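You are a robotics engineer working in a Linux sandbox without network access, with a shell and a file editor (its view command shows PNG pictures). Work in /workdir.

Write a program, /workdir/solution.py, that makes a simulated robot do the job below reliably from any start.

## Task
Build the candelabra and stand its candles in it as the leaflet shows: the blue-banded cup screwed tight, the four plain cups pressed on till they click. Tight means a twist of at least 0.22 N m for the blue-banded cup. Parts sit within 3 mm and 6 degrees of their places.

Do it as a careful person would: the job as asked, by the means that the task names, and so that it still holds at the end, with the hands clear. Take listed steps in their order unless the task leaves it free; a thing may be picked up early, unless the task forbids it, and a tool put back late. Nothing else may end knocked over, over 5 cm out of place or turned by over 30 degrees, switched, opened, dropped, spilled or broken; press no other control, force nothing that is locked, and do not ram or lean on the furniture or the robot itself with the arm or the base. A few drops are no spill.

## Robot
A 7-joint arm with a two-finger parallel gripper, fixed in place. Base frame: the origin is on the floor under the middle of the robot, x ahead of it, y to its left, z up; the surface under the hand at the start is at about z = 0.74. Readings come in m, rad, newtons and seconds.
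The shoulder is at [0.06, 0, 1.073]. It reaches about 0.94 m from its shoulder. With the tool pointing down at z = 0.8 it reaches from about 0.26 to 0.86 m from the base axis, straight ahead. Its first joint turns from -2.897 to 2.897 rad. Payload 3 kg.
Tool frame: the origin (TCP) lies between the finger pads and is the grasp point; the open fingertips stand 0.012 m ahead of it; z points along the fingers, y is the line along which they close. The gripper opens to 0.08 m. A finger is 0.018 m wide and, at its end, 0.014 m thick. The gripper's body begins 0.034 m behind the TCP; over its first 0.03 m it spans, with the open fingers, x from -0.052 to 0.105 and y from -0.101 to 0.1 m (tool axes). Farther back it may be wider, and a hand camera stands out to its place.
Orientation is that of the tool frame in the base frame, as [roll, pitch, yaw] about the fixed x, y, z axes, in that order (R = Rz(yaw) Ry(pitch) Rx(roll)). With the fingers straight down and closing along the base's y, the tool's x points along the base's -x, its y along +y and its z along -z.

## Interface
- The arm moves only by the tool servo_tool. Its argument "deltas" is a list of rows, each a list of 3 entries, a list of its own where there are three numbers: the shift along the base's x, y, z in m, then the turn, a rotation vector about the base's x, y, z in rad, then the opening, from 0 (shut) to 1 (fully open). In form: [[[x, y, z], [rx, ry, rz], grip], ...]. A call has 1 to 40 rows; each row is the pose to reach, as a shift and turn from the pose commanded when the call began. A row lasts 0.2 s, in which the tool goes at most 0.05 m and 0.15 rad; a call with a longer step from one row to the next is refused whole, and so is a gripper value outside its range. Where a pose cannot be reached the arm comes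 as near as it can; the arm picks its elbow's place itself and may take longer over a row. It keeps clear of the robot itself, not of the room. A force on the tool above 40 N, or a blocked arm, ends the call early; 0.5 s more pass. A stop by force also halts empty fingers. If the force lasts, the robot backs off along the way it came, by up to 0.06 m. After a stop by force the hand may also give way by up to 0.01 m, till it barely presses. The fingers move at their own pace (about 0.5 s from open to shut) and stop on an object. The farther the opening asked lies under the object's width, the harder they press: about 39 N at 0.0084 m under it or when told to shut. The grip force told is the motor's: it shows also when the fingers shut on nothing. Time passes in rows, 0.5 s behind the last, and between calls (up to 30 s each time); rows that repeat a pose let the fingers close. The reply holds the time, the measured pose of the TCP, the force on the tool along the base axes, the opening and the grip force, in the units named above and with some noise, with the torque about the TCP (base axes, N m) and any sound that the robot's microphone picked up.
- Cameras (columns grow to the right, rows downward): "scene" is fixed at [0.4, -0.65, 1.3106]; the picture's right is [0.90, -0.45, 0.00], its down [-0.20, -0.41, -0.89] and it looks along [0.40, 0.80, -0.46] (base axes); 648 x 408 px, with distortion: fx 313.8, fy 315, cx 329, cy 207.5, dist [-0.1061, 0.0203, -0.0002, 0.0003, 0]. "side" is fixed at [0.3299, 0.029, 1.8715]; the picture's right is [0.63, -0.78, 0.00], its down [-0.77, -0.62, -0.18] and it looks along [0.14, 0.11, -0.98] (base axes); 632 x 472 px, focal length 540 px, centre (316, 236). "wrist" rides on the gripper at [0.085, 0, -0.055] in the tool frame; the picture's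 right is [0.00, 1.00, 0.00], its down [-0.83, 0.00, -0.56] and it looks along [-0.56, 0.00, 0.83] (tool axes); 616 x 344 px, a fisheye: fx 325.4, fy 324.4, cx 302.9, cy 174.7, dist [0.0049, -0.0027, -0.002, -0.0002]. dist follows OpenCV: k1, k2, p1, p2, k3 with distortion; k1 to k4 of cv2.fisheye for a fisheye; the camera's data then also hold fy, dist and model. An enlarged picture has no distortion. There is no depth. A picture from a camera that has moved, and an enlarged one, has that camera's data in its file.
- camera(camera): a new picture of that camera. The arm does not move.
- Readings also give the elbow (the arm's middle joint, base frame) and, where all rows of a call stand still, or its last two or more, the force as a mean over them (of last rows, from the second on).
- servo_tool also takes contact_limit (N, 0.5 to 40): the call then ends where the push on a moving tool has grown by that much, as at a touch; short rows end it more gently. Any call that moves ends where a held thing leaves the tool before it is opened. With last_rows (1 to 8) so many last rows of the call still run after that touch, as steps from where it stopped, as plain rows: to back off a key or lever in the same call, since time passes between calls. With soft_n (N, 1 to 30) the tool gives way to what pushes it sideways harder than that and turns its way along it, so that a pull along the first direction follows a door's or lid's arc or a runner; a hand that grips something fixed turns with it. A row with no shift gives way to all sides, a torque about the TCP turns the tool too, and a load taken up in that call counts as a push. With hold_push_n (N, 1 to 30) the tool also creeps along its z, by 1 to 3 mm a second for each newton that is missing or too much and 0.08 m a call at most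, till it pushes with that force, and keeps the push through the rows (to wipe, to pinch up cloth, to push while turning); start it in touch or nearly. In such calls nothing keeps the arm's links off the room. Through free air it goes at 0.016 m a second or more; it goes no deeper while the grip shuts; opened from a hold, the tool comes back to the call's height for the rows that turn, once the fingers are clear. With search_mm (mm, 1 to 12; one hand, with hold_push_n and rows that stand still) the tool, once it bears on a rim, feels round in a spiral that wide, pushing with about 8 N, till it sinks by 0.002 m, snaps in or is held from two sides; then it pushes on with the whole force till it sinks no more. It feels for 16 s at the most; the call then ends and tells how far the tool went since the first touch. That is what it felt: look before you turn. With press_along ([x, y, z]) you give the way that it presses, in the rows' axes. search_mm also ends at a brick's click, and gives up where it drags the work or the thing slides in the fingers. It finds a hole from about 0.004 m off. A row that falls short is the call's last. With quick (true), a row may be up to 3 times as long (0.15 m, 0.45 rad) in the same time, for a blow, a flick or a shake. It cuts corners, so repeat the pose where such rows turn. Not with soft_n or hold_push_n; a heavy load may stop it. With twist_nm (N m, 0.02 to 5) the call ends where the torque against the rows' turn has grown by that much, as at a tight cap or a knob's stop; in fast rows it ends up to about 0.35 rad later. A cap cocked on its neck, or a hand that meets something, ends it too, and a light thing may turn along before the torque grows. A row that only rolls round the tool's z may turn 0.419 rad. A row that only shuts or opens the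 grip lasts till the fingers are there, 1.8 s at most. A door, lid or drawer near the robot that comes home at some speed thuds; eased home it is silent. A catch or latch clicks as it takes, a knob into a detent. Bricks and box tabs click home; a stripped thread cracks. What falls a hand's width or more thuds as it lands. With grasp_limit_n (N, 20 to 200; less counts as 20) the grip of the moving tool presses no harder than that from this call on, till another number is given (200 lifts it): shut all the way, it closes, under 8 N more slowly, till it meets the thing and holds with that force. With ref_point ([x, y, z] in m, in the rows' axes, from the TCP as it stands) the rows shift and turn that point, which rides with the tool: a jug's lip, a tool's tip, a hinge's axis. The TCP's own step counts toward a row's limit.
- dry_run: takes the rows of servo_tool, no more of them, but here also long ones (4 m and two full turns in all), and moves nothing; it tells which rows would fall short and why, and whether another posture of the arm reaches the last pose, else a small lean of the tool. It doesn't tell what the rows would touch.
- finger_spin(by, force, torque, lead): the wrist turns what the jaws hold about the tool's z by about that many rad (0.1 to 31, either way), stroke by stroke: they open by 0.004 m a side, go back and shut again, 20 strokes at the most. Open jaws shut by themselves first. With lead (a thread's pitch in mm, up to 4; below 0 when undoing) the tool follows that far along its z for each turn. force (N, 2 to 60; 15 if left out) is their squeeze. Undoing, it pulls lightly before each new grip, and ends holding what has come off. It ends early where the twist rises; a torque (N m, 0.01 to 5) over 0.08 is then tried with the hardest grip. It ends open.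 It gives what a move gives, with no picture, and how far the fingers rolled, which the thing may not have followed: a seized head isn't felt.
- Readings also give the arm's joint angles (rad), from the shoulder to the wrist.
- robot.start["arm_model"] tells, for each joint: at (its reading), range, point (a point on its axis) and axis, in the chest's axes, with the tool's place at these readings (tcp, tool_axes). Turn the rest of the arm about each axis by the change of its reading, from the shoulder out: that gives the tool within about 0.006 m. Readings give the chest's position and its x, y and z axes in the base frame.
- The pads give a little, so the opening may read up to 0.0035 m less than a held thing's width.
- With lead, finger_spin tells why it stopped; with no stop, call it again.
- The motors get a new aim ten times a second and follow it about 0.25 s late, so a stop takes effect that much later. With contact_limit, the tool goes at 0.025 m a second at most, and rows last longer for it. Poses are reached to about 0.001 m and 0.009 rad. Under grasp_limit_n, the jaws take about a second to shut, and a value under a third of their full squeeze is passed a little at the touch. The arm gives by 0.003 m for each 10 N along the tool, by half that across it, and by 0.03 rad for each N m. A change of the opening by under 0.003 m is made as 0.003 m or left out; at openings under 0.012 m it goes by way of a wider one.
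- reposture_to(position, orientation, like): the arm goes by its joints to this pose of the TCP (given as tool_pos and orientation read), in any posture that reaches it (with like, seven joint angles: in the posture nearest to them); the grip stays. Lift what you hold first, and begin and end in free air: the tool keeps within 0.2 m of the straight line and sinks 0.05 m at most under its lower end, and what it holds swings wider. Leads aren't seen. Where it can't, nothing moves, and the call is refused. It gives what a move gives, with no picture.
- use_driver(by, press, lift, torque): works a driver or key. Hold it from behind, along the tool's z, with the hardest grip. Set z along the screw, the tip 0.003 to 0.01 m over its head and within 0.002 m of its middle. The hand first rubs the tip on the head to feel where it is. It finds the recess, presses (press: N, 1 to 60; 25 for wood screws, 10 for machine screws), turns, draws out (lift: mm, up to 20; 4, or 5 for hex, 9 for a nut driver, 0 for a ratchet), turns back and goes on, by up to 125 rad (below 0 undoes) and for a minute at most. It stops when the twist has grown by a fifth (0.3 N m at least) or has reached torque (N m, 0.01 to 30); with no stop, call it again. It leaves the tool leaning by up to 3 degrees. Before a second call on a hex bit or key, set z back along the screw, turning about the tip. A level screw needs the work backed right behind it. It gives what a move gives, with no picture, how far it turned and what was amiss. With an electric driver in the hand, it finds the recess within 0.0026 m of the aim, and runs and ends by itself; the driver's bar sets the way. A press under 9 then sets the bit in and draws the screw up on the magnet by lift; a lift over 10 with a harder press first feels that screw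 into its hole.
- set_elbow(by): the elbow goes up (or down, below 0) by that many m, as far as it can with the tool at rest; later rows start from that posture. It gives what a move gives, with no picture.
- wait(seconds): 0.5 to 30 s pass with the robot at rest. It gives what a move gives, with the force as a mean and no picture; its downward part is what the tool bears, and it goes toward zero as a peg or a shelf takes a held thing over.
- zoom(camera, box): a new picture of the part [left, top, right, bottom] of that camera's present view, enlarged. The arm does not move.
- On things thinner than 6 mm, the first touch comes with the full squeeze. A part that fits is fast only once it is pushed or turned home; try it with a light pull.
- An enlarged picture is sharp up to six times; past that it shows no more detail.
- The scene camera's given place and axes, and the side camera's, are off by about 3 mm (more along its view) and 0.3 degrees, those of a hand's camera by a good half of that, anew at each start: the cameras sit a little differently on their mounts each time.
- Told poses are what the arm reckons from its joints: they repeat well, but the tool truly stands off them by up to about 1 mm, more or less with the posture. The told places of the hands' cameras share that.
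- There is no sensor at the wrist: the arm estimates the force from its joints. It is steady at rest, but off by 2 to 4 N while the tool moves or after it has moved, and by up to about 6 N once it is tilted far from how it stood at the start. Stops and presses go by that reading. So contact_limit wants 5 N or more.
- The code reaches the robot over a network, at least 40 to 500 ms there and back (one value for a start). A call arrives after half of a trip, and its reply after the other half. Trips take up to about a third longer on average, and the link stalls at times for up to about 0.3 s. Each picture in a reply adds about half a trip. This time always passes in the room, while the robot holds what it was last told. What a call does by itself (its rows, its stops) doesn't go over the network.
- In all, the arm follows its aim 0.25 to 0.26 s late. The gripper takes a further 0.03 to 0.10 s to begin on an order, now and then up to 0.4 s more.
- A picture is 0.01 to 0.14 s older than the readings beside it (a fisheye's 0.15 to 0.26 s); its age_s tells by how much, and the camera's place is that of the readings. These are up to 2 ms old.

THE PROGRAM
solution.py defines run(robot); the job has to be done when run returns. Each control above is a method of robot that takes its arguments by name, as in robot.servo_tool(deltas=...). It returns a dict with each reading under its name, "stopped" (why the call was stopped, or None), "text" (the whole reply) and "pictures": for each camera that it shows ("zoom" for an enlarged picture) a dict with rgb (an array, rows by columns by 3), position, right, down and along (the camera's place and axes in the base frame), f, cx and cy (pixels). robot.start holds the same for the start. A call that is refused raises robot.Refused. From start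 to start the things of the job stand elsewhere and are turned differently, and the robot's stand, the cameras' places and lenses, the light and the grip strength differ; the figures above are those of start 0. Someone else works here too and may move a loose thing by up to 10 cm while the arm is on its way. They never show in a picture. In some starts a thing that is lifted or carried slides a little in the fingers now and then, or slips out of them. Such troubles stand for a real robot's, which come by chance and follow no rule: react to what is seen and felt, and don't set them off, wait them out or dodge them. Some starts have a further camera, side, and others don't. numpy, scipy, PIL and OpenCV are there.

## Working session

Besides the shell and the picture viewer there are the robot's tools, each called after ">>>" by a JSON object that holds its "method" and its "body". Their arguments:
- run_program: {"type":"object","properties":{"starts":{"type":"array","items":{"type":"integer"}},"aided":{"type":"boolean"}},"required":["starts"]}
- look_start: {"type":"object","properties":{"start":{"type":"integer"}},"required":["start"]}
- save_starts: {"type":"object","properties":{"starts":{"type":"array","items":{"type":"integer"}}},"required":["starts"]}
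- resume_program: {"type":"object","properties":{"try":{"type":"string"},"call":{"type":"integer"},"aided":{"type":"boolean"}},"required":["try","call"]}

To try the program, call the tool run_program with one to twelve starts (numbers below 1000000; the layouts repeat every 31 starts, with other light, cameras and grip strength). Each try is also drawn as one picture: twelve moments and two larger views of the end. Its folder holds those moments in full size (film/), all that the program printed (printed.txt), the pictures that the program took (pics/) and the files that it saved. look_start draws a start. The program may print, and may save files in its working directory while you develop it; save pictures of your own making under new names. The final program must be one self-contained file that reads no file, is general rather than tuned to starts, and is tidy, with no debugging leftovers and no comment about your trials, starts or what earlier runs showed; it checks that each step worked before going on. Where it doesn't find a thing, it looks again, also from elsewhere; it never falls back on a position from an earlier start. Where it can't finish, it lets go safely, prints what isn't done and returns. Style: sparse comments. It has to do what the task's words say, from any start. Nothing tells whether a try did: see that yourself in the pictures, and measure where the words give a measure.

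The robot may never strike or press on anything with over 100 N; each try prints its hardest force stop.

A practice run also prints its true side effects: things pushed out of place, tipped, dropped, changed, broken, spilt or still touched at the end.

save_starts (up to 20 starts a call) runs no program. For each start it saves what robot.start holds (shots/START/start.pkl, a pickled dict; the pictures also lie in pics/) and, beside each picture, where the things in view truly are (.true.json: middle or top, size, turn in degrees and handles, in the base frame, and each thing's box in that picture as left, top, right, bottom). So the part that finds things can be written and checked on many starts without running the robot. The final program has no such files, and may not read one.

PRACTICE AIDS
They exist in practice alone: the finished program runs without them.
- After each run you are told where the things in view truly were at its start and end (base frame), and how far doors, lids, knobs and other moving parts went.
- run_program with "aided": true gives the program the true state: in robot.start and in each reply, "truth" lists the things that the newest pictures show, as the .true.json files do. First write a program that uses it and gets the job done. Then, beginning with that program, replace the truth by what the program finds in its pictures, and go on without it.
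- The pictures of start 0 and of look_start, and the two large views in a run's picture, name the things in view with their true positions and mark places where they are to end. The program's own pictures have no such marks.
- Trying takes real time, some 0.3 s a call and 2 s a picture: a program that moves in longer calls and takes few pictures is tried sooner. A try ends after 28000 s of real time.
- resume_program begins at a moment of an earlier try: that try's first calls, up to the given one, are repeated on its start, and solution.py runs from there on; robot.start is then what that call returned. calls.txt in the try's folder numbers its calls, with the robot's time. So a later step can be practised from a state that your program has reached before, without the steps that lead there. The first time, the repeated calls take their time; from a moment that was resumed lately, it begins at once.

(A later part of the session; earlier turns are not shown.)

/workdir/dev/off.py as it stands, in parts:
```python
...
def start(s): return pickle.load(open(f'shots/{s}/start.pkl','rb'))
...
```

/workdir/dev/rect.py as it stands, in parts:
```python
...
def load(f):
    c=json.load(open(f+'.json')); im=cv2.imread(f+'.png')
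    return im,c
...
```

```bash
cd /workdir && ls && ls src dev runs && cat src/a_base.py src/b_shapes.py src/c_parts.py
```

```text
dev
pics
runs
shots
solution.py
src
start0
dev:
cal.py
col.py
exp.py
fing.py
h.py
hand.py
k0.py
lib0.py
m_scene_0.png
m_scene_1.png
m_scene_2.png
m_side_0.png
m_side_1.png
m_side_2.png
m_wrist_0.png
m_wrist_1.png
m_wrist_2.png
mont.py
off.py
padcal.py
rect.py
t.png
t1.py
t2.png
t3.png
t4.png
tile.py
tr.py
vis.py

runs:
002_start0
003_start0
004_start0
005_start0
006_start0
007_start0
008_start0
008_start31
009_start0
009_start1
009_start12
009_start2
009_start3
009_start5
009_start6
009_start9
010_start0
011_start0
012_start0
013_start0
014_start0
015_start0
016_start0
017_start0
018_start0

src:
a_base.py
b_shapes.py
c_parts.py
d_view.py
"""Builds the candelabra and stands its candles in it, guided by the wrist camera."""
from typing import NamedTuple

import cv2
import numpy as np
from scipy import ndimage
from scipy.spatial.transform import Rotation

MM = 1e-3
DEG = np.pi / 180
UP = np.array([0.0, 0.0, 1.0])


class Trouble(Exception):
    """A step did not work out; it may be tried again."""


def unit(v):
    v = np.asarray(v, float)
    return v / (np.linalg.norm(v, axis=-1, keepdims=True) + 1e-12)


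def turn(vector):
    return Rotation.from_rotvec(vector).as_matrix()


def turn_between(old, new):
    return Rotation.from_matrix(new @ old.T).as_rotvec()


def level(angle):
    return np.array([np.cos(angle), np.sin(angle), 0.0])


def heading(v):
    return np.arctan2(v[1], v[0])


def wrap(angle, period=2 * np.pi):
    return (angle + period / 2) % period - period / 2


def apart(a, b):
    """Distance seen from above."""
    return np.hypot(a[0] - b[0], a[1] - b[1])


def at_height(p, z):
    return np.array([p[0], p[1], z])


class Pose(NamedTuple):
    p: np.ndarray
    R: np.ndarray = np.eye(3)

    @property
    def axis(self):
        return self.R[:, 2]

    @property
    def lean(self):
        return np.arccos(np.clip(self.R[2, 2], -1, 1))

    def __matmul__(self, other):
        return Pose(self.point(other.p), self.R @ other.R)

    def inverse(self):
        return Pose(-self.p @ self.R, self.R.T)

    def point(self, local):
        return self.p + np.asarray(local) @ self.R.T

    def local(self, point):
        return (point - self.p) @ self.R

    def along(self, distance):
        return self.p + self.axis * distance

    def shifted(self, by):
        return Pose(self.p + by, self.R)

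    def turned(self, vector, about):
        R = turn(vector)
        return Pose(about + R @ (self.p - about), R @ self.R)


class Shape:
    """A turned part, given by its section in mm: (radius, height), from the bottom's middle
    outward, up, and inward again. The corners listed in rings show as edges from any side."""

    def __init__(self, section, rings=(), seen=(0, np.inf)):
        self.section = np.array(section, float) * MM
        self.rings = self.section[list(rings)]
        self.seen = np.array(seen) * MM
        self.radius, self.height = self.section.max(0)
        solid = np.zeros((int(self.height / MM * 4) + 9, int(self.radius / MM * 4) + 9), np.uint8)
        cv2.fillPoly(solid, [np.round(self.section / MM * 4 + 4).astype(np.int32)], 1)
        solid[:, :4] = solid[:, 4:5]
        self.solid = cv2.erode(solid, np.ones((3, 3))) > 0
        points, normals = [], []
        for a, b in zip(self.section[:-1], self.section[1:]):
            count = max(2, int(np.linalg.norm(b - a) / (0.8 * MM)))
            points += list(np.linspace(a, b, count))
            normals += [unit([b[1] - a[1], a[0] - b[0]])] * count
        self.points, self.normals = np.array(points), np.array(normals)

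    def edges(self, eye, step):
        """Points and directions of the edges that show from eye, all in the part's frame."""
        far, facing = np.hypot(*eye[:2]) + 1e-9, heading(eye)
        (r, h), (nr, nh) = self.points.T, self.normals.T
        angles = np.arange(0, 2 * np.pi, min(step / self.radius, 0.3))
        front = nr[:, None] * (far * np.cos(angles) - r[:, None]) + (nh * (eye[2] - h))[:, None] > 0
        i, j = np.nonzero(front[1:] != front[:-1])
        corner = np.abs(r[i + 1] - r[i]) + np.abs(h[i + 1] - h[i]) < 1e-9
        circles = [np.c_[r[i], h[i], angles[j]][corner]]
        for ring in self.rings:
            circles.append(np.c_[np.tile(ring, (len(angles), 1)), angles])
        cr, ch, ca = np.unique(np.vstack(circles), axis=0).T
        every = np.maximum(1, np.sqrt(self.radius / np.maximum(cr, MM))).astype(int)
        keep = (np.round(ca / angles[1]) % every == 0) & (cr > MM)
        cr, ch, ca = cr[keep], ch[keep], ca[keep] + facing
        X = np.c_[cr * np.cos(ca), cr * np.sin(ca), ch]
        T = np.c_[-np.sin(ca), np.cos(ca), 0 * ca]
        cosine = (r - nh * (eye[2] - h) / np.where(nr == 0, 1e-9, nr)) / far
        flank = np.nonzero(np.abs(cosine) < 1)[0]
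        if len(flank):
            shown = 0.8 * MM * np.hypot(far, 1e-9) / np.linalg.norm(eye - [0, 0, self.height / 2])
            flank = flank[::max(1, int(step / max(shown, 0.2 * MM)))]
            a = facing + np.r_[1, -1][:, None] * np.arccos(cosine[flank])
            a, k = a.ravel(), np.tile(flank, 2)
            X = np.vstack([X, np.c_[r[k] * np.cos(a), r[k] * np.sin(a), h[k]]])
            T = np.vstack([T, np.c_[-nh[k] * np.cos(a), -nh[k] * np.sin(a), nr[k]]])
        ray = unit(eye - X)
        walk = np.arange(0.8 * MM, np.hypot(2 * self.radius, self.height), 0.8 * MM)
        Q = X[:, None] + ray[:, None] * walk[:, None]
        rows = np.clip(Q[..., 2] / MM * 4 + 4.5, 0, self.solid.shape[0] - 1).astype(int)
        cols = np.clip(np.hypot(Q[..., 0], Q[..., 1]) / MM * 4 + 4.5, 0, self.solid.shape[1] - 1).astype(int)
        keep = ~self.solid[rows, cols].any(1) & (np.abs((T * ray).sum(1)) < 0.995)
        keep &= (X[:, 2] >= self.seen[0]) & (X[:, 2] <= self.seen[1])
        return X[keep], T[keep]


class Group:
    """Several turned parts with parallel axes, each with its place in mm."""

    def __init__(self, *members):
        self.members = [(shape, np.array(place, float) * MM) for shape, place in members]
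        self.radius = max(shape.radius + np.hypot(*place[:2]) for shape, place in self.members)
        self.height = max(shape.height + place[2] for shape, place in self.members)

    def edges(self, eye, step):
        found = [(shape.edges(eye - place, step), place) for shape, place in self.members]
        return np.vstack([X + place for (X, _), place in found]), np.vstack([T for (_, T), _ in found])


CUP_FOOT = [(0, 10), (4.2, 10), (4.2, 1), (5.2, 0), (9.4, 0), (9.3, 3), (7.9, 6), (8.4, 11), (13.7, 17)]
CUP_MOUTH = [(14.1, 35), (15.5, 36.7), (15.5, 38), (12.5, 38), (11.3, 35), (11.3, 18), (0, 18)]

FOOT = Shape([(0, 0), (62.8, 0), (62.8, 4.5), (40, 11), (20, 20.5), (20, 26), (0, 26)], rings=(2,))
ROD = Shape([(0, 0), (3.8, 0), (3.8, 175), (4, 175.3), (4, 186.6), (3, 189), (0, 189)], rings=(5,), seen=(175.2, 190))
STEM = Shape([(4.6, 1.5), (6, 0), (17.8, 0), (17.8, 3), (18.8, 10.5), (21.5, 19.5), (26.1, 37.3), (28, 47),
              (26.5, 54), (23.6, 59.2), (18.9, 63.3), (13, 66.3), (13, 70), (6, 70), (4.6, 68.5), (4.6, 1.5)],
             rings=(2, 12, 13, 14))
COLLAR = Shape([(4.4, 1.2), (5.6, 0), (16, 0), (16, 4), (13, 7), (16, 10), (16, 14), (5.6, 14), (4.4, 12.8),
                (4.4, 1.2)], rings=(6, 7, 8))
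HUB = Shape([(4.4, 1.2), (5.6, 0), (13, 0), (13, 30), (5.6, 30), (4.4, 28.8), (4.4, 1.2)], rings=(3, 4, 5))
SEAT = Shape([(0, 14), (4, 14), (11.8, 17), (12, 20), (4, 20), (4, 32.5), (2.8, 35), (0, 35)],
             rings=(3, 6), seen=(16, 36))
BALL = Shape([(4.6, 1.6), (6.2, 0), (10, 0.6), (14, 3.7), (17.2, 9), (18.4, 16), (17.2, 23), (14, 28.3),
              (10, 31.4), (6.2, 32), (4.6, 30.3), (4.6, 1.6)], rings=(10,))
PAN = Shape([(4.6, 0), (12, 0), (27.5, 7), (27.7, 10), (20, 6.3), (4.6, 4.5), (4.6, 0)], rings=(3, 4))
CUP = Shape(CUP_FOOT + CUP_MOUTH, rings=(4, 8, 11, 12))
BLUE_CUP = Shape(CUP_FOOT + [(17.7, 18.8), (17.9, 31), (14, 31)] + CUP_MOUTH, rings=(4, 14, 15))
CANDLE = Shape([(0, 0), (10.5, 0), (10.5, 85.7), (3, 100), (0, 100)], seen=(22, 101))
```

```bash
cd /workdir && cat src/d_view.py
```

```text
def lookup(image, u, v):
    """Bilinear samples of an image at arrays of columns and rows."""
    shape = np.shape(u)
    count = int(np.prod(shape))
    flat = [np.resize(np.asarray(a, np.float32).ravel(), (count // 1024 + 1, 1024)) for a in (u, v)]
    out = cv2.remap(image, *flat, cv2.INTER_LINEAR, borderMode=cv2.BORDER_REPLICATE)
    return out.reshape(-1, *image.shape[2:])[:count].reshape(shape + image.shape[2:])


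class View:
    """A picture with its camera. hidden(points) tells which points the hand covers."""

    def __init__(self, picture, camera, hidden=None):
        self.rgb = np.asarray(picture["rgb"])[..., :3].astype(np.float32)
        self.camera, self.eye, self.hidden = camera, camera.p, hidden
        self.f, self.fy = picture["f"], picture.get("fy") or picture["f"]
        self.centre = picture["cx"] - 0.5, picture["cy"] - 0.5
        self.fisheye = picture["dist"] if picture.get("model") == "fisheye" else None
        logs = np.log(cv2.GaussianBlur(self.rgb, (0, 0), 0.8) + 8)
        r, g, b = logs.transpose(2, 0, 1)
        self.tones = np.dstack([r - g, g - b, g])
        self.contrast = np.dstack([2 * (r - g), 1.5 * (g - b), (r + g + b) / 3])

    def bent(self, angle):
        return angle * np.polyval([*self.fisheye[::-1], 1], angle ** 2)

    def project(self, points):
        d = self.camera.local(points)
        if self.fisheye is None:
            scale = 1 / np.maximum(d[..., 2], 1e-6)
        else:
            off = np.hypot(d[..., 0], d[..., 1]) + 1e-12
            scale = self.bent(np.arctan2(off, d[..., 2])) / off
        return self.centre[0] + self.f * scale * d[..., 0], self.centre[1] + self.fy * scale * d[..., 1]

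    def ray(self, u, v):
        x, y = (u - self.centre[0]) / self.f, (v - self.centre[1]) / self.fy
        z = np.ones_like(x)
        if self.fisheye is not None:
            off = np.hypot(x, y) + 1e-12
            z = off / np.tan(off * off / self.bent(off))
        return unit(np.stack([x, y, z], -1)) @ self.camera.R.T

    def on_level(self, u, v, z):
        ray = self.ray(u, v)
        return self.eye + ray * ((z - self.eye[2]) / np.minimum(ray[..., 2:], -1e-3))

    def inside(self, u, v, margin=2):
        rows, cols = self.rgb.shape[:2]
        return (u >= margin) & (u <= cols - 1 - margin) & (v >= margin) & (v <= rows - 1 - margin)

    def shows(self, points):
        seen = self.inside(*self.project(points), margin=4)
        return seen & ~self.hidden(points) if self.hidden else seen

    def pixel(self, point):
        """The size of a pixel at that point."""
        return np.linalg.norm(point - self.eye) / self.f

    def outline(self, model, pose, step):
        """The model's visible edge points, with the directions along and across the edges."""
        X, T = model.edges(pose.local(self.eye), step)
        X, T = pose.point(X), T @ pose.R.T
        seen = self.shows(X)
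        ray = unit(X[seen] - self.eye)
        across = unit(np.cross(T[seen], ray))
        return X[seen], np.cross(ray, across), across

    def crossings(self, X, along, across, reach):
        """Offsets and strengths of the edges that run like the model's within reach of its points."""
        pixel = max(self.pixel(X.mean(0)), 0.08 * MM)
        count = int(reach / pixel) + 4
        s = np.arange(-count, count + 1) * pixel
        side = np.array([-2.0, 0.0, 2.0]) * pixel
        strip = X[:, None, None] + across[:, None, None] * s[:, None, None] + along[:, None, None] * side[:, None]
        tones = lookup(self.contrast, *self.project(strip))
        mean = tones.mean(2)
        rise = np.linalg.norm(mean[:, 2:] - mean[:, :-2], axis=-1)
        slant = np.linalg.norm(tones[:, 1:-1, 2] - tones[:, 1:-1, 0], axis=-1) / 2
        a, b, c = rise[:, :-2], rise[:, 1:-1], rise[:, 2:]
        peak = (b >= a) & (b > c) & (slant[:, 1:-1] < 0.5 * b)
        offset = s[2:-2] + pixel * np.clip(0.5 * (a - c) / np.minimum(a - 2 * b + c, -1e-9), -0.5, 0.5)
        floor = 0.012 + np.percentile(rise, 30, axis=1, keepdims=True)
        over = np.maximum(b - floor, 0)
        return offset, peak * over / (over + 0.04)


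class Match(NamedTuple):
    pose: Pose
    score: float


def freedom(shifts=(), turns=()):
    """The ways a pose may change, each vector as long as the change to be expected."""
    return np.array([np.r_[s, 0, 0, 0] for s in shifts] + [np.r_[0, 0, 0, t] for t in turns]).reshape(-1, 6).T


def refine(views, model, pose, free, reach=2 * MM):
    """Draws the model onto the pictures' edges. The score is the share of its outline that is there."""
    pivot, moved, score = model.height / 2, np.zeros(free.shape[1]), 0.0
    for span in (reach, reach / 2, 0.6 * MM):
        centre = pose.along(pivot)
        slopes, offsets, strengths, grains = [], [], [], []
        for view in views:
            X, along, across = view.outline(model, pose, max(1.2 * MM, 3 * view.pixel(centre)))
            if len(X) < 8:
                continue
            offset, strength = view.crossings(X, along, across, 1.5 * span + view.pixel(centre))
            best = np.argsort(-strength, axis=1)[:, :6]
            offsets.append(np.take_along_axis(offset, best, 1))
            strengths.append(np.take_along_axis(strength, best, 1))
            slopes.append(np.c_[across, np.cross(X - centre, across)] @ free)
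            grains.append(np.full(len(X), max(0.22 * MM, 0.7 * view.pixel(centre))))
        if not slopes:
            return Match(pose, 0.0)
        J, offset, strength, grain = np.vstack(slopes), np.vstack(offsets), np.vstack(strengths), np.hstack(grains)
        change, index = np.zeros(free.shape[1]), np.arange(len(J))
        for width in np.geomspace(span, span / 3, 8):
            width = np.maximum(width, grain)
            pull = strength * np.exp(-0.5 * ((offset - (J @ change)[:, None]) / width[:, None]) ** 2)
            pick = pull.argmax(1)
            weight = pull[index, pick] / (4 * width) ** 2
            change = np.linalg.solve(J.T @ (J * weight[:, None]) + np.eye(len(change)),
                                     J.T @ (weight * offset[index, pick]) - moved)
        moved += change
        step = free @ change
        pose = pose.turned(step[3:], centre).shifted(step[:3])
        near = np.abs(offset - (J @ change)[:, None]) < 1.6 * grain[:, None]
        score = np.minimum(1, 2 * (strength * near).max(1)).mean()
    return Match(pose, score)


def scan(view, model, poses, spread, ways=np.eye(3)[:2], keep=3):
    """Slides each pose over a grid of shifts and returns those that best meet the picture's edges."""
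    centre = poses[0].along(model.height / 2)
    pitch = max(spread / 22, 0.8 * MM, view.pixel(centre))
    smooth = cv2.GaussianBlur(view.contrast, (0, 0), max(0.5, 0.55 * pitch / view.pixel(centre)))
    gx, gy = (cv2.Sobel(smooth, -1, *d) * (pitch / view.pixel(centre) / 4) for d in ((1, 0), (0, 1)))
    xx, yy, xy = (gx * gx).sum(2), (gy * gy).sum(2), (gx * gy).sum(2)
    size = np.hypot(xx - yy, 2 * xy) + 1e-9
    weight = np.sqrt(size) / (np.sqrt(size) + 0.08) / size
    field = np.dstack([(xx - yy) * weight, 2 * xy * weight])
    ticks = np.arange(-round(spread / pitch), round(spread / pitch) + 1) * pitch
    shifts = np.stack(np.meshgrid(ticks, ticks), -1) @ np.asarray(ways)
    found = []
    for pose in poses:
        X, _, across = view.outline(model, pose, max(3 * MM, 2 * pitch))
        if len(X) < 8:
            continue
        u, v = view.project(X)
        u2, v2 = view.project(X + across * MM)
        angle = 2 * np.arctan2(v2 - v, u2 - u)
        U, V = view.project(X + shifts[:, :, None])
        agree = (lookup(field, U, V) * np.c_[np.cos(angle), np.sin(angle)]).sum(-1)
        score = (np.maximum(agree, 0) * view.inside(U, V)).mean(-1)
        for i, j in zip(*np.nonzero(score == ndimage.maximum_filter(score, 5))):
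            found.append(Match(pose.shifted(shifts[i, j]), score[i, j]))
    return [match.pose for match in sorted(found, key=lambda m: -m.score)[:keep]]


def locate(views, model, poses, free, spread, ways=np.eye(3)[:2], keep=3):
    starts = scan(views[0], model, poses, spread, ways, keep)
    matches = [refine(views, model, pose, free, max(1.5 * MM, spread / 20)) for pose in starts]
    return max(matches, key=lambda m: m.score, default=Match(poses[0], 0.0))
```

```bash
cd /workdir && for f in dev/lib0.py dev/k0.py dev/h.py dev/exp.py dev/off.py dev/vis.py dev/tile.py; do echo "#### $f"; cat $f; done
```

```text
#### dev/lib0.py
import numpy as np, cv2, time, pickle
from scipy.spatial.transform import Rotation as Rot
np.set_printoptions(precision=4, suppress=True, linewidth=160)
Z=np.array([0,0,1.])
def unit(v):
    v=np.asarray(v,float); return v/np.linalg.norm(v)
def rotv(v): return Rot.from_rotvec(v).as_matrix()
def logv(R): return Rot.from_matrix(R).as_rotvec()
def pose_of(r): return np.array(r['tool_pos']), Rot.from_euler('xyz',r['orientation']).as_matrix()
DOWN=np.diag([-1.,1,-1])
def toolR(az,tilt=0.):
    # az: heading of -x tool axis; tilt>0 leans z toward heading (camera goes under), <0 camera on top
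    return rotv(Z*az)@rotv([0,-tilt,0])@DOWN
class Arm:
    def __init__(s,robot):
        s.robot=robot; s.r=robot.start; s.p,s.R=pose_of(s.r); s.g=1.
    def move(s,p=None,R=None,g=None,v=0.04,w=0.12,hold=0,**kw):
        p=s.p if p is None else np.array(p,float); R=s.R if R is None else R
        if g is not None: s.g=g
        d=p-s.p; rv=logv(R@s.R.T)
        n=max(1,int(np.ceil(max(np.linalg.norm(d)/v,np.linalg.norm(rv)/w))))
        if n+hold>40:
            s.move(s.p+d/2,rotv(rv/2)@s.R,v=v,w=w,**kw); return s.move(p,R,v=v,w=w,hold=hold,**kw)
        rows=[[(d*(i+1)/n).tolist(),(rv*(i+1)/n).tolist(),float(s.g)] for i in range(n)]
        rows+= [rows[-1]]*hold
        s.r=s.robot.servo_tool(deltas=rows,**kw)
        s.p,s.R=p,R
        mp,mR=pose_of(s.r)
        if s.r['stopped'] or np.linalg.norm(mp-p)>0.006:
            print('STOP',(s.r['stopped'] or s.r['text'].split('elbow')[1])[:150]); s.p,s.R=mp,mR
        return s.r
    def show(s,tag=''):
        mp,mR=pose_of(s.r)
        print(tag,'t',s.r['time'],'p',mp,'err',(mp-s.p)*1e3,logv(mR@s.R.T)*1e3,'F',s.r['contact_force'],'T',s.r['torque'],'w',s.r['width'],s.r['grip_force'],'q',s.r['joint angles'])
def cam_pose(target,dist,az,tilt):
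    R=toolR(az,tilt)
    along=R@np.array([-0.562,0,0.827])
    c=np.array(target)-along*dist
    return c-R@np.array([0.085,0,-0.055]),R
def fish_px(p,R,X):
    c=p+R@np.array([0.085,0,-0.055]); d=R.T@(np.array(X)-c)
    x=d[1]; y=d@np.array([-0.827,0,-0.562]); z=d@np.array([-0.562,0,0.827])
    r=np.hypot(x,y)+1e-12; th=np.arctan2(r,z)
    return 302.9+325.4*th*x/r,174.7+324.4*th*y/r,np.linalg.norm(d)
def zoom_at(a,X,rad):
    p,R=pose_of(a.r); u,v,d=fish_px(p,R,X); h=max(325*rad/d,20)
    return a.robot.zoom(camera='wrist',box=[int(max(0,u-h)),int(max(0,v-h)),int(min(616,u+h)),int(min(344,v+h))])
def hop(a,p,R,h=1.06):
    a.move([a.p[0],a.p[1],max(h,a.p[2])]); a.move([p[0],p[1],max(h,p[2])],R); a.move(p,R,hold=2)
#### dev/k0.py
class Chain:
    def __init__(self, start):
        m = start['arm_model']
        chest = np.array(start['chest position'])
        self.at = np.array(m['at']); self.axis = np.array([unit(a) for a in m['axis']])
        self.point = np.array(m['point']) + chest
        self.low, self.high = np.array(m['range']).T
        self.p0, self.R0 = np.array(m['tcp'])+chest, np.array(m['tool_axes']).T
        self.K = np.array([np.cross(np.eye(3), a) for a in self.axis])
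    def forward(self, q):
        q = np.atleast_2d(q); n = len(q)
        R = np.tile(np.eye(3), (n, 1, 1)); t = np.zeros((n, 3))
        pts = np.empty((n, 7, 3)); axes = np.empty((n, 7, 3))
        for i in range(7):
            pts[:, i] = R @ self.point[i] + t; axes[:, i] = R @ self.axis[i]
            d = (q[:, i] - self.at[i])[:, None, None]; K = self.K[i]
            R = R @ (np.eye(3) + np.sin(d) * K + (1 - np.cos(d)) * (K @ K))
            t = pts[:, i] - R @ self.point[i]
        return R @ self.p0 + t, R @ self.R0, pts, axes
    def solve(self, p, R, q=None, steps=60, pull=0.25):
        p = np.atleast_2d(p); R = R.reshape(-1, 3, 3)
        if q is None:
            phi = np.arctan2(p[:, 1], p[:, 0] - 0.06)
            az = np.arctan2(-R[:, 0, 1], R[:, 1, 1])
            mid = (self.low[6] + self.high[6]) / 2
            q = np.tile([0, 0.1, 0, 2.0, 0, 1.0, 0.], (len(p), 1)); q[:, 0] = phi
            q[:, 6] = mid + (phi - az - mid + np.pi) % (2 * np.pi) - np.pi
        q = np.array(np.broadcast_to(q, (len(p), 7)))
        for k in range(steps + 1):
            fp, fR, pts, axes = self.forward(q)
            e = np.hstack([p - fp, 0.25 * Rot.from_matrix(R @ fR.transpose(0, 2, 1)).as_rotvec()])
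            if k == steps: break
            J = np.concatenate([np.cross(axes, fp[:, None] - pts), 0.25 * axes], 2)
            Ji = J @ np.linalg.inv(J.transpose(0, 2, 1) @ J + 1e-4 * np.eye(6))
            want = np.clip(self.low + 0.4 - q, 0, None) - np.clip(q - self.high + 0.4, 0, None)
            want = 2 * want; want[:, 2] -= 0.5 * q[:, 2]
            want *= pull * (k < steps - 6)
            dq = want + (Ji @ (e - (want[:, None] @ J)[:, 0])[..., None])[..., 0]
            dq /= np.maximum(1, np.abs(dq).max(1, keepdims=True) / 0.25)
            q = np.clip(q + dq, self.low + 0.02, self.high - 0.02)
        slack = np.minimum(q - self.low, self.high - q).min(1)
        return q, np.where(np.linalg.norm(e, axis=1) < 1e-3, slack, -1)
def repost(a,p,R):
    q,s=a.ch.solve(np.array(p,float),R); 
    r=a.robot.reposture_to(position=list(map(float,p)),orientation=Rot.from_matrix(R).as_euler('xyz').tolist(),like=q[0].tolist())
    a.r=r; a.p,a.R=np.array(p,float),R; pass
def tru(a,name):
    return [t for t in a.robot.camera(camera='wrist')['truth'] if name in t['name']]
def st(a,name): print('   TRUTH',[(t['name'][:9],t['centre'],t['tilt'],t['yaw']) for t in tru(a,name)])
def brief(a,tag,name):
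    t=tru(a,name)[0]; p,R=pose_of(a.r)
    print(tag,'t',a.r['time'],'z %.4f'%p[2],'w',a.r['width'],a.r['grip_force'],'F',a.r['contact_force'],'rel',(np.array(t['centre'])-p)*1e3,'tilt',t['tilt'],a.r['stopped'] or '')
    return t
#### dev/h.py
T=0.74
PAD=0.003
def C(t): return np.array(t['centre'])
def go(a,p,R,h=1.1):
    a.move([a.p[0],a.p[1],h],v=0.03); repost(a,[p[0],p[1],h],R); a.move(p,R,v=0.03,hold=2)
def say(a,tag):
    r=a.r; tx=[l for l in r['text'].split('\n') if not l.startswith(('time','tool_pos','orientation','contact_force','torque','width','grip_force','joint','elbow','chest'))]
    print(tag,'t',r['time'],r['tool_pos'],'F',r['contact_force'],'T',r['torque'],'w',r['width'],r['grip_force'],tx)
def at(x,h,R): return np.array([x[0],x[1],T+h])-R[:,2]*PAD
def pick(a,x,h,R,g):
    go(a,at(x,h+0.05,R),R); a.move(g=g,hold=1); zoom_at(a,at(x,h,R),0.04); a.move(at(x,h,R),v=0.012,hold=2); a.move(g=0,hold=1); say(a,'grip'); a.move(at(x,h+0.03,R),v=0.006,hold=1); zoom_at(a,a.p,0.04)
#### dev/exp.py
def lev(x): return np.array([np.cos(x),np.sin(x),0])
def W(a,t): print('%s %.1f/%.0f'%(t,a.r['width']*1e3,a.r['grip_force']),end='; ')
def carry(a,p,R,name,rep=True):
    a.move([a.p[0],a.p[1],1.1],v=0.03); W(a,'up')
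    if rep: repost(a,[p[0],p[1],1.1],R)
    else: a.move([p[0],p[1],1.1],R,v=0.04,hold=1)
    W(a,'over'); a.move(p,R,v=0.03,hold=2); W(a,'down')
    t=min(tru(a,name),key=lambda t:np.linalg.norm(C(t)-a.p)); print(np.round(a.R.T@(C(t)-a.p)*1e3),t['tilt']); zoom_at(a,a.p,0.04)
def run(robot):
    a=Arm(robot); a.g=0.65; a.ch=Chain(robot.start); D=np.radians
    rod=np.array([0.5056,0.2289,0]); ang=D(-18.3-90); peg=rod+0.088*lev(ang); R=toolR(ang+np.pi)
    pick(a,[0.237,0.343],0.0285,toolR(D(-45)),0.9)
    for k in range(2):
        carry(a,at(peg,0.147+0.0085+0.008,R),R,'pan'); carry(a,at([0.237,0.343],0.06,R),toolR(D(-45)),'pan')
    a.move(at([0.237,0.343],0.03,R),v=0.003); a.move(g=0.9,hold=1)
    c=np.array([0.3687,0.5754,0])+0.026*lev(D(41)); R0=toolR(D(41))
    pick(a,c,0.014,R0,0.6)
    S=np.array([0.57,0.0,0]); R=toolR(D(-90))
    for k in range(3):
        carry(a,at(S,0.03,R),R,'cup'); carry(a,at(c,0.04,R0),R0,'cup')
        if a.r['width']<0.01: break
#### dev/off.py
import json,cv2,numpy as np,glob,pickle,os
def pic(f):
    f=f[:-4] if f.endswith('.png') else f
    c=json.load(open(f+'.json')); c['rgb']=cv2.imread(f+'.png')[...,::-1].copy(); return c
def survey(s): return [pic(f) for f in sorted(glob.glob(f'runs/009_start{s}/pics/*_wrist.png'))[-8:]]
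def truth(s):
    out={}
    for f in glob.glob(f'shots/{s}/pics/*.true.json'):
        for t in json.load(open(f))['things']: out[(t['name'],tuple(t['centre']))]=t
    return list(out.values())
def start(s): return pickle.load(open(f'shots/{s}/start.pkl','rb'))
def save(f,ims,nc=2,sc=1):
    ims=[np.dstack([i]*3) if i.ndim==2 else i for i in ims]
    ims=[cv2.resize(np.clip(i,0,255).astype('u1'),None,fx=sc,fy=sc,interpolation=cv2.INTER_AREA if sc<1 else cv2.INTER_CUBIC) for i in ims]
    H=max(i.shape[0] for i in ims)+2; W=max(i.shape[1] for i in ims)+2; nr=(len(ims)+nc-1)//nc
    c=np.zeros((H*nr,W*nc,3),np.uint8)
    for k,i in enumerate(ims): c[k//nc*H:k//nc*H+i.shape[0],k%nc*W:k%nc*W+i.shape[1]]=i
    cv2.imwrite(f,c[...,::-1])
#### dev/vis.py
import sys; sys.path.insert(0,'dev')
from off import *
for f in ('a_base','b_shapes','c_parts','d_view'): exec(open(f'src/{f}.py').read())
np.set_printoptions(precision=2,suppress=True,linewidth=170)
N=np.array([[0,1,0],unit([-125,0,-85]),unit([-85,0,125])]).T
CAM={0:(1.36,35.73,84.77),1:(1.05,37.18,82.4),2:(0.05,33.46,83.88),3:(-0.17,36.01,80.63),5:(-1.37,35.21,79.6),6:(-0.06,36.97,87.35),9:(-0.54,34.7,81.24),12:(0.25,33.83,85.65)}
_w={}; _r={}
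def wof(s):
    if s not in _w:
        st=start(s); T=Rotation.from_euler('xyz',st['orientation']).as_matrix()
        c=st['pictures']['wrist']; _w[s]=np.array(c['position'])-np.array(st['tool_pos'])-T@[0.085,0,-0.055]
        _r[s]=turn(-turn_between(T@N,np.array([c['right'],c['down'],c['along']]).T))
        if s==0: _w[s]=np.array([.8,.87,-1.2])*MM; _r[s]=turn(np.array([1.5,1.4,.4])*MM)
    return _w[s]
def view(c,s=0):
    if isinstance(c,str): c=pic(c)
    wof(s); A=_r[s]@np.array([c['right'],c['down'],c['along']]).T
    d=np.array([7.4,0.05,-5.0])-(np.array([85,0,-55])+N@CAM[s])
    return View(c,Pose(np.array(c['position'])-wof(s)+A@N.T@d*MM,A))
def overlay(v,model,pose,im=None,col=(0,255,0)):
    im=v.rgb.copy() if im is None else im
    X,al,ac=v.outline(model,pose,1.2*MM)
    for u,w in zip(*v.project(X)): cv2.circle(im,(int(round(u*16)),int(round(w*16))),14,col,-1,cv2.LINE_8,4)
    return im
XYZ=freedom(np.eye(3)*5*MM); XY=freedom(np.eye(3)[:2]*5*MM)
def resid(vs,model,pose,reach=1.2*MM):
    out={}
    for v in vs:
        X,al,ac=v.outline(model,pose,0.8*MM); o,st=v.crossings(X,al,ac,reach); k=(st*np.exp(-.5*(o/reach)**2)).argmax(1); i=np.arange(len(X)); o=o[i,k]; st=st[i,k]
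        L=pose.local(X); r=np.hypot(L[:,0],L[:,1]); a=ac@pose.R; jr=(a[:,:2]*L[:,:2]).sum(1)/r; jh=a[:,2]
        for n in i:
            d=np.linalg.norm(model.section-[r[n],L[n,2]],axis=1); j=d.argmin()
            out.setdefault((j,d[j]<1e-6),[]).append((jr[n],jh[n],o[n]/MM,st[n],r[n]/MM,L[n,2]/MM))
    for key in sorted(out):
        a=np.array(out[key]); w=(a[:,3]>0.3)*1.
        if w.sum()<4: print(key[0],'weak',len(a)); continue
        J=a[:,:2]; W=w
        for it in range(8):
            x=np.linalg.solve(J.T@(J*W[:,None])+np.diag([.01,.3]),J.T@(W*a[:,2])); e=a[:,2]-J@x; W=w/(1+(e/0.2)**2)
        print('%2d %s n%3d ok%3d at %.2f %.2f -> dr %.2f dh %.2f  mad %.2f'%(key[0],'ring' if key[1] else 'side',len(a),w.sum(),a[:,4].mean(),a[:,5].mean(),*x,np.median(np.abs(e[w>0]))))
#### dev/tile.py
import sys,cv2,numpy as np,os
out=sys.argv[1]; nc=int(sys.argv[2]); fs=sys.argv[3:]
sc=float(os.environ.get('SC',1))
ims=[cv2.imread(f) for f in fs]
ims=[cv2.resize(i,None,fx=sc,fy=sc,interpolation=cv2.INTER_AREA if sc<1 else cv2.INTER_CUBIC) for i in ims]
H=max(i.shape[0] for i in ims); W=max(i.shape[1] for i in ims)
nr=(len(ims)+nc-1)//nc
c=np.zeros((H*nr,W*nc,3),np.uint8)
for k,i in enumerate(ims):
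    i=i.copy(); cv2.putText(i,os.path.basename(fs[k])[:-4],(3,14),0,0.5,(0,255,0),1)
    c[k//nc*H:k//nc*H+i.shape[0],k%nc*W:k%nc*W+i.shape[1]]=i
cv2.imwrite(out,c)
```

View /workdir/start0/pics/000_side.png

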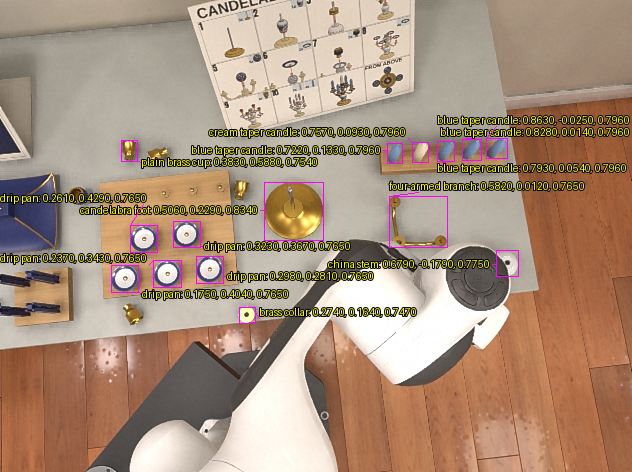

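```bash
cd /workdir && cat runs/018_start0/printed.txt | tail -20; tail -45 runs/018_start0/calls.txt | cut -c1-160; ls runs/018_start0/pics | tail -30; python -c "
import pickle
s=pickle.load(open('shots/0/start.pkl','rb'))
print(s.keys()); print(s['arm_model'])"
```

```text
grip t 327.4 [0.2369, 0.3429, 0.7713] F [0.9, -0.7, -2.5] T [0.1, 0.16, 0.02] w 0.0518 38.2 ['mean force: [0.9, -0.72, -2.49]']
up 51.8/39; over 51.8/39; down 51.8/39; [-1.  0.  5.] 1
up 51.8/39; over 51.8/39; down 51.8/39; [0. 0. 6.] 1
up 51.8/39; over 51.5/38; down 51.5/38; [-1.  0.  5.] 5
up 51.5/38; over 51.5/38; down 51.5/38; [-1.  1.  6.] 5
grip t 388.6 [0.3884, 0.5923, 0.7568] F [-1.2, 0.2, 0.0] T [0.05, -0.11, 0.05] w 0.0298 38.9 ['mean force: [-1.05, 0.05, -0.01]']
up 29.8/39; over 0.0/30; down 0.0/29; [215. 122.  19.] 87
up 0.0/29; over 0.0/29; down 0.0/29; [  18. -484.   29.] 87
159 326.2 s servo_tool
160 327.4 s servo_tool
161 329.5 s servo_tool
162 329.7 s zoom
163 332.4 s servo_tool
164 337.0 s reposture_to
165 339.5 s servo_tool
166 339.6 s camera
167 339.8 s zoom
168 342.0 s servo_tool
169 346.5 s reposture_to
170 349.6 s servo_tool
171 349.7 s camera
172 349.9 s zoom
173 352.7 s servo_tool
174 357.2 s reposture_to
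175 359.6 s servo_tool
176 359.8 s camera
177 360.0 s zoom
178 362.2 s servo_tool
179 366.6 s reposture_to
180 369.7 s servo_tool
181 369.9 s camera
182 370.1 s zoom
183 373.0 s servo_tool
184 374.3 s servo_tool
185 377.1 s servo_tool
186 380.1 s reposture_to
187 383.2 s servo_tool
188 384.5 s servo_tool
189 384.6 s zoom
190 386.8 s servo_tool
191 388.6 s servo_tool
192 390.7 s servo_tool
193 390.9 s zoom
194 393.9 s servo_tool
195 396.8 s reposture_to
196 400.1 s servo_tool
197 400.2 s camera
198 400.5 s zoom
199 403.4 s servo_tool
200 406.0 s reposture_to
201 409.3 s servo_tool
202 409.4 s camera
203 409.6 s zoom
194_zoom.json
194_zoom.png
199_wrist.json
199_wrist.png
200_zoom.json
200_zoom.png
204_wrist.json
204_wrist.png
205_zoom.json
205_zoom.png
210_wrist.json
210_wrist.png
211_zoom.json
211_zoom.png
216_wrist.json
216_wrist.png
217_zoom.json
217_zoom.png
224_zoom.json
224_zoom.png
229_zoom.json
229_zoom.png
233_wrist.json
233_wrist.png
234_zoom.json
234_zoom.png
238_wrist.json
238_wrist.png
239_zoom.json
239_zoom.png
dict_keys(['stopped', 'text', 'time', 'tool_pos', 'orientation', 'contact_force', 'torque', 'width', 'grip_force', 'joint angles', 'elbow', 'chest position', 'chest axes', 'pictures', 'arm_model'])
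{'at': [-0.13299, -0.32114, -0.02094, 2.51327, -0.0075, 0.95033, -0.14678], 'range': [[-2.86234, 2.86234], [-1.72788, 1.72788], [-2.86234, 2.86234], [0.10472, 3.03687], [-2.86234, 2.86234], [-0.57596, 3.12414], [-3.64774, 2.07694]], 'point': [[0.06, 0.0, 0.0], [0.06, 0.0, 0.0], [-0.0389, 0.0132, 0.2998], [0.0385, 0.0011, 0.3259], [0.3947, -0.0527, 0.1694], [0.3947, -0.0527, 0.1694], [0.4816, -0.0656, 0.0623]], 'axis': [[0.0, 0.0, 1.0], [0.1326, 0.9912, 0.0], [-0.3129, 0.0419, 0.9489], [0.1522, 0.9883, 0.0066], [0.8042, -0.12, -0.5822], [0.148, 0.989, 0.0005], [-0.0009, 0.0007, -1.0]], 'slides': [False, False, False, False, False, False, False], 'tcp': [0.4815, -0.0656, -0.0377], 'tool_axes': [[-1.0, 0.0017, 0.0009], [0.0017, 1.0, 0.0007], [-0.0009, 0.0007, -1.0]]}
```

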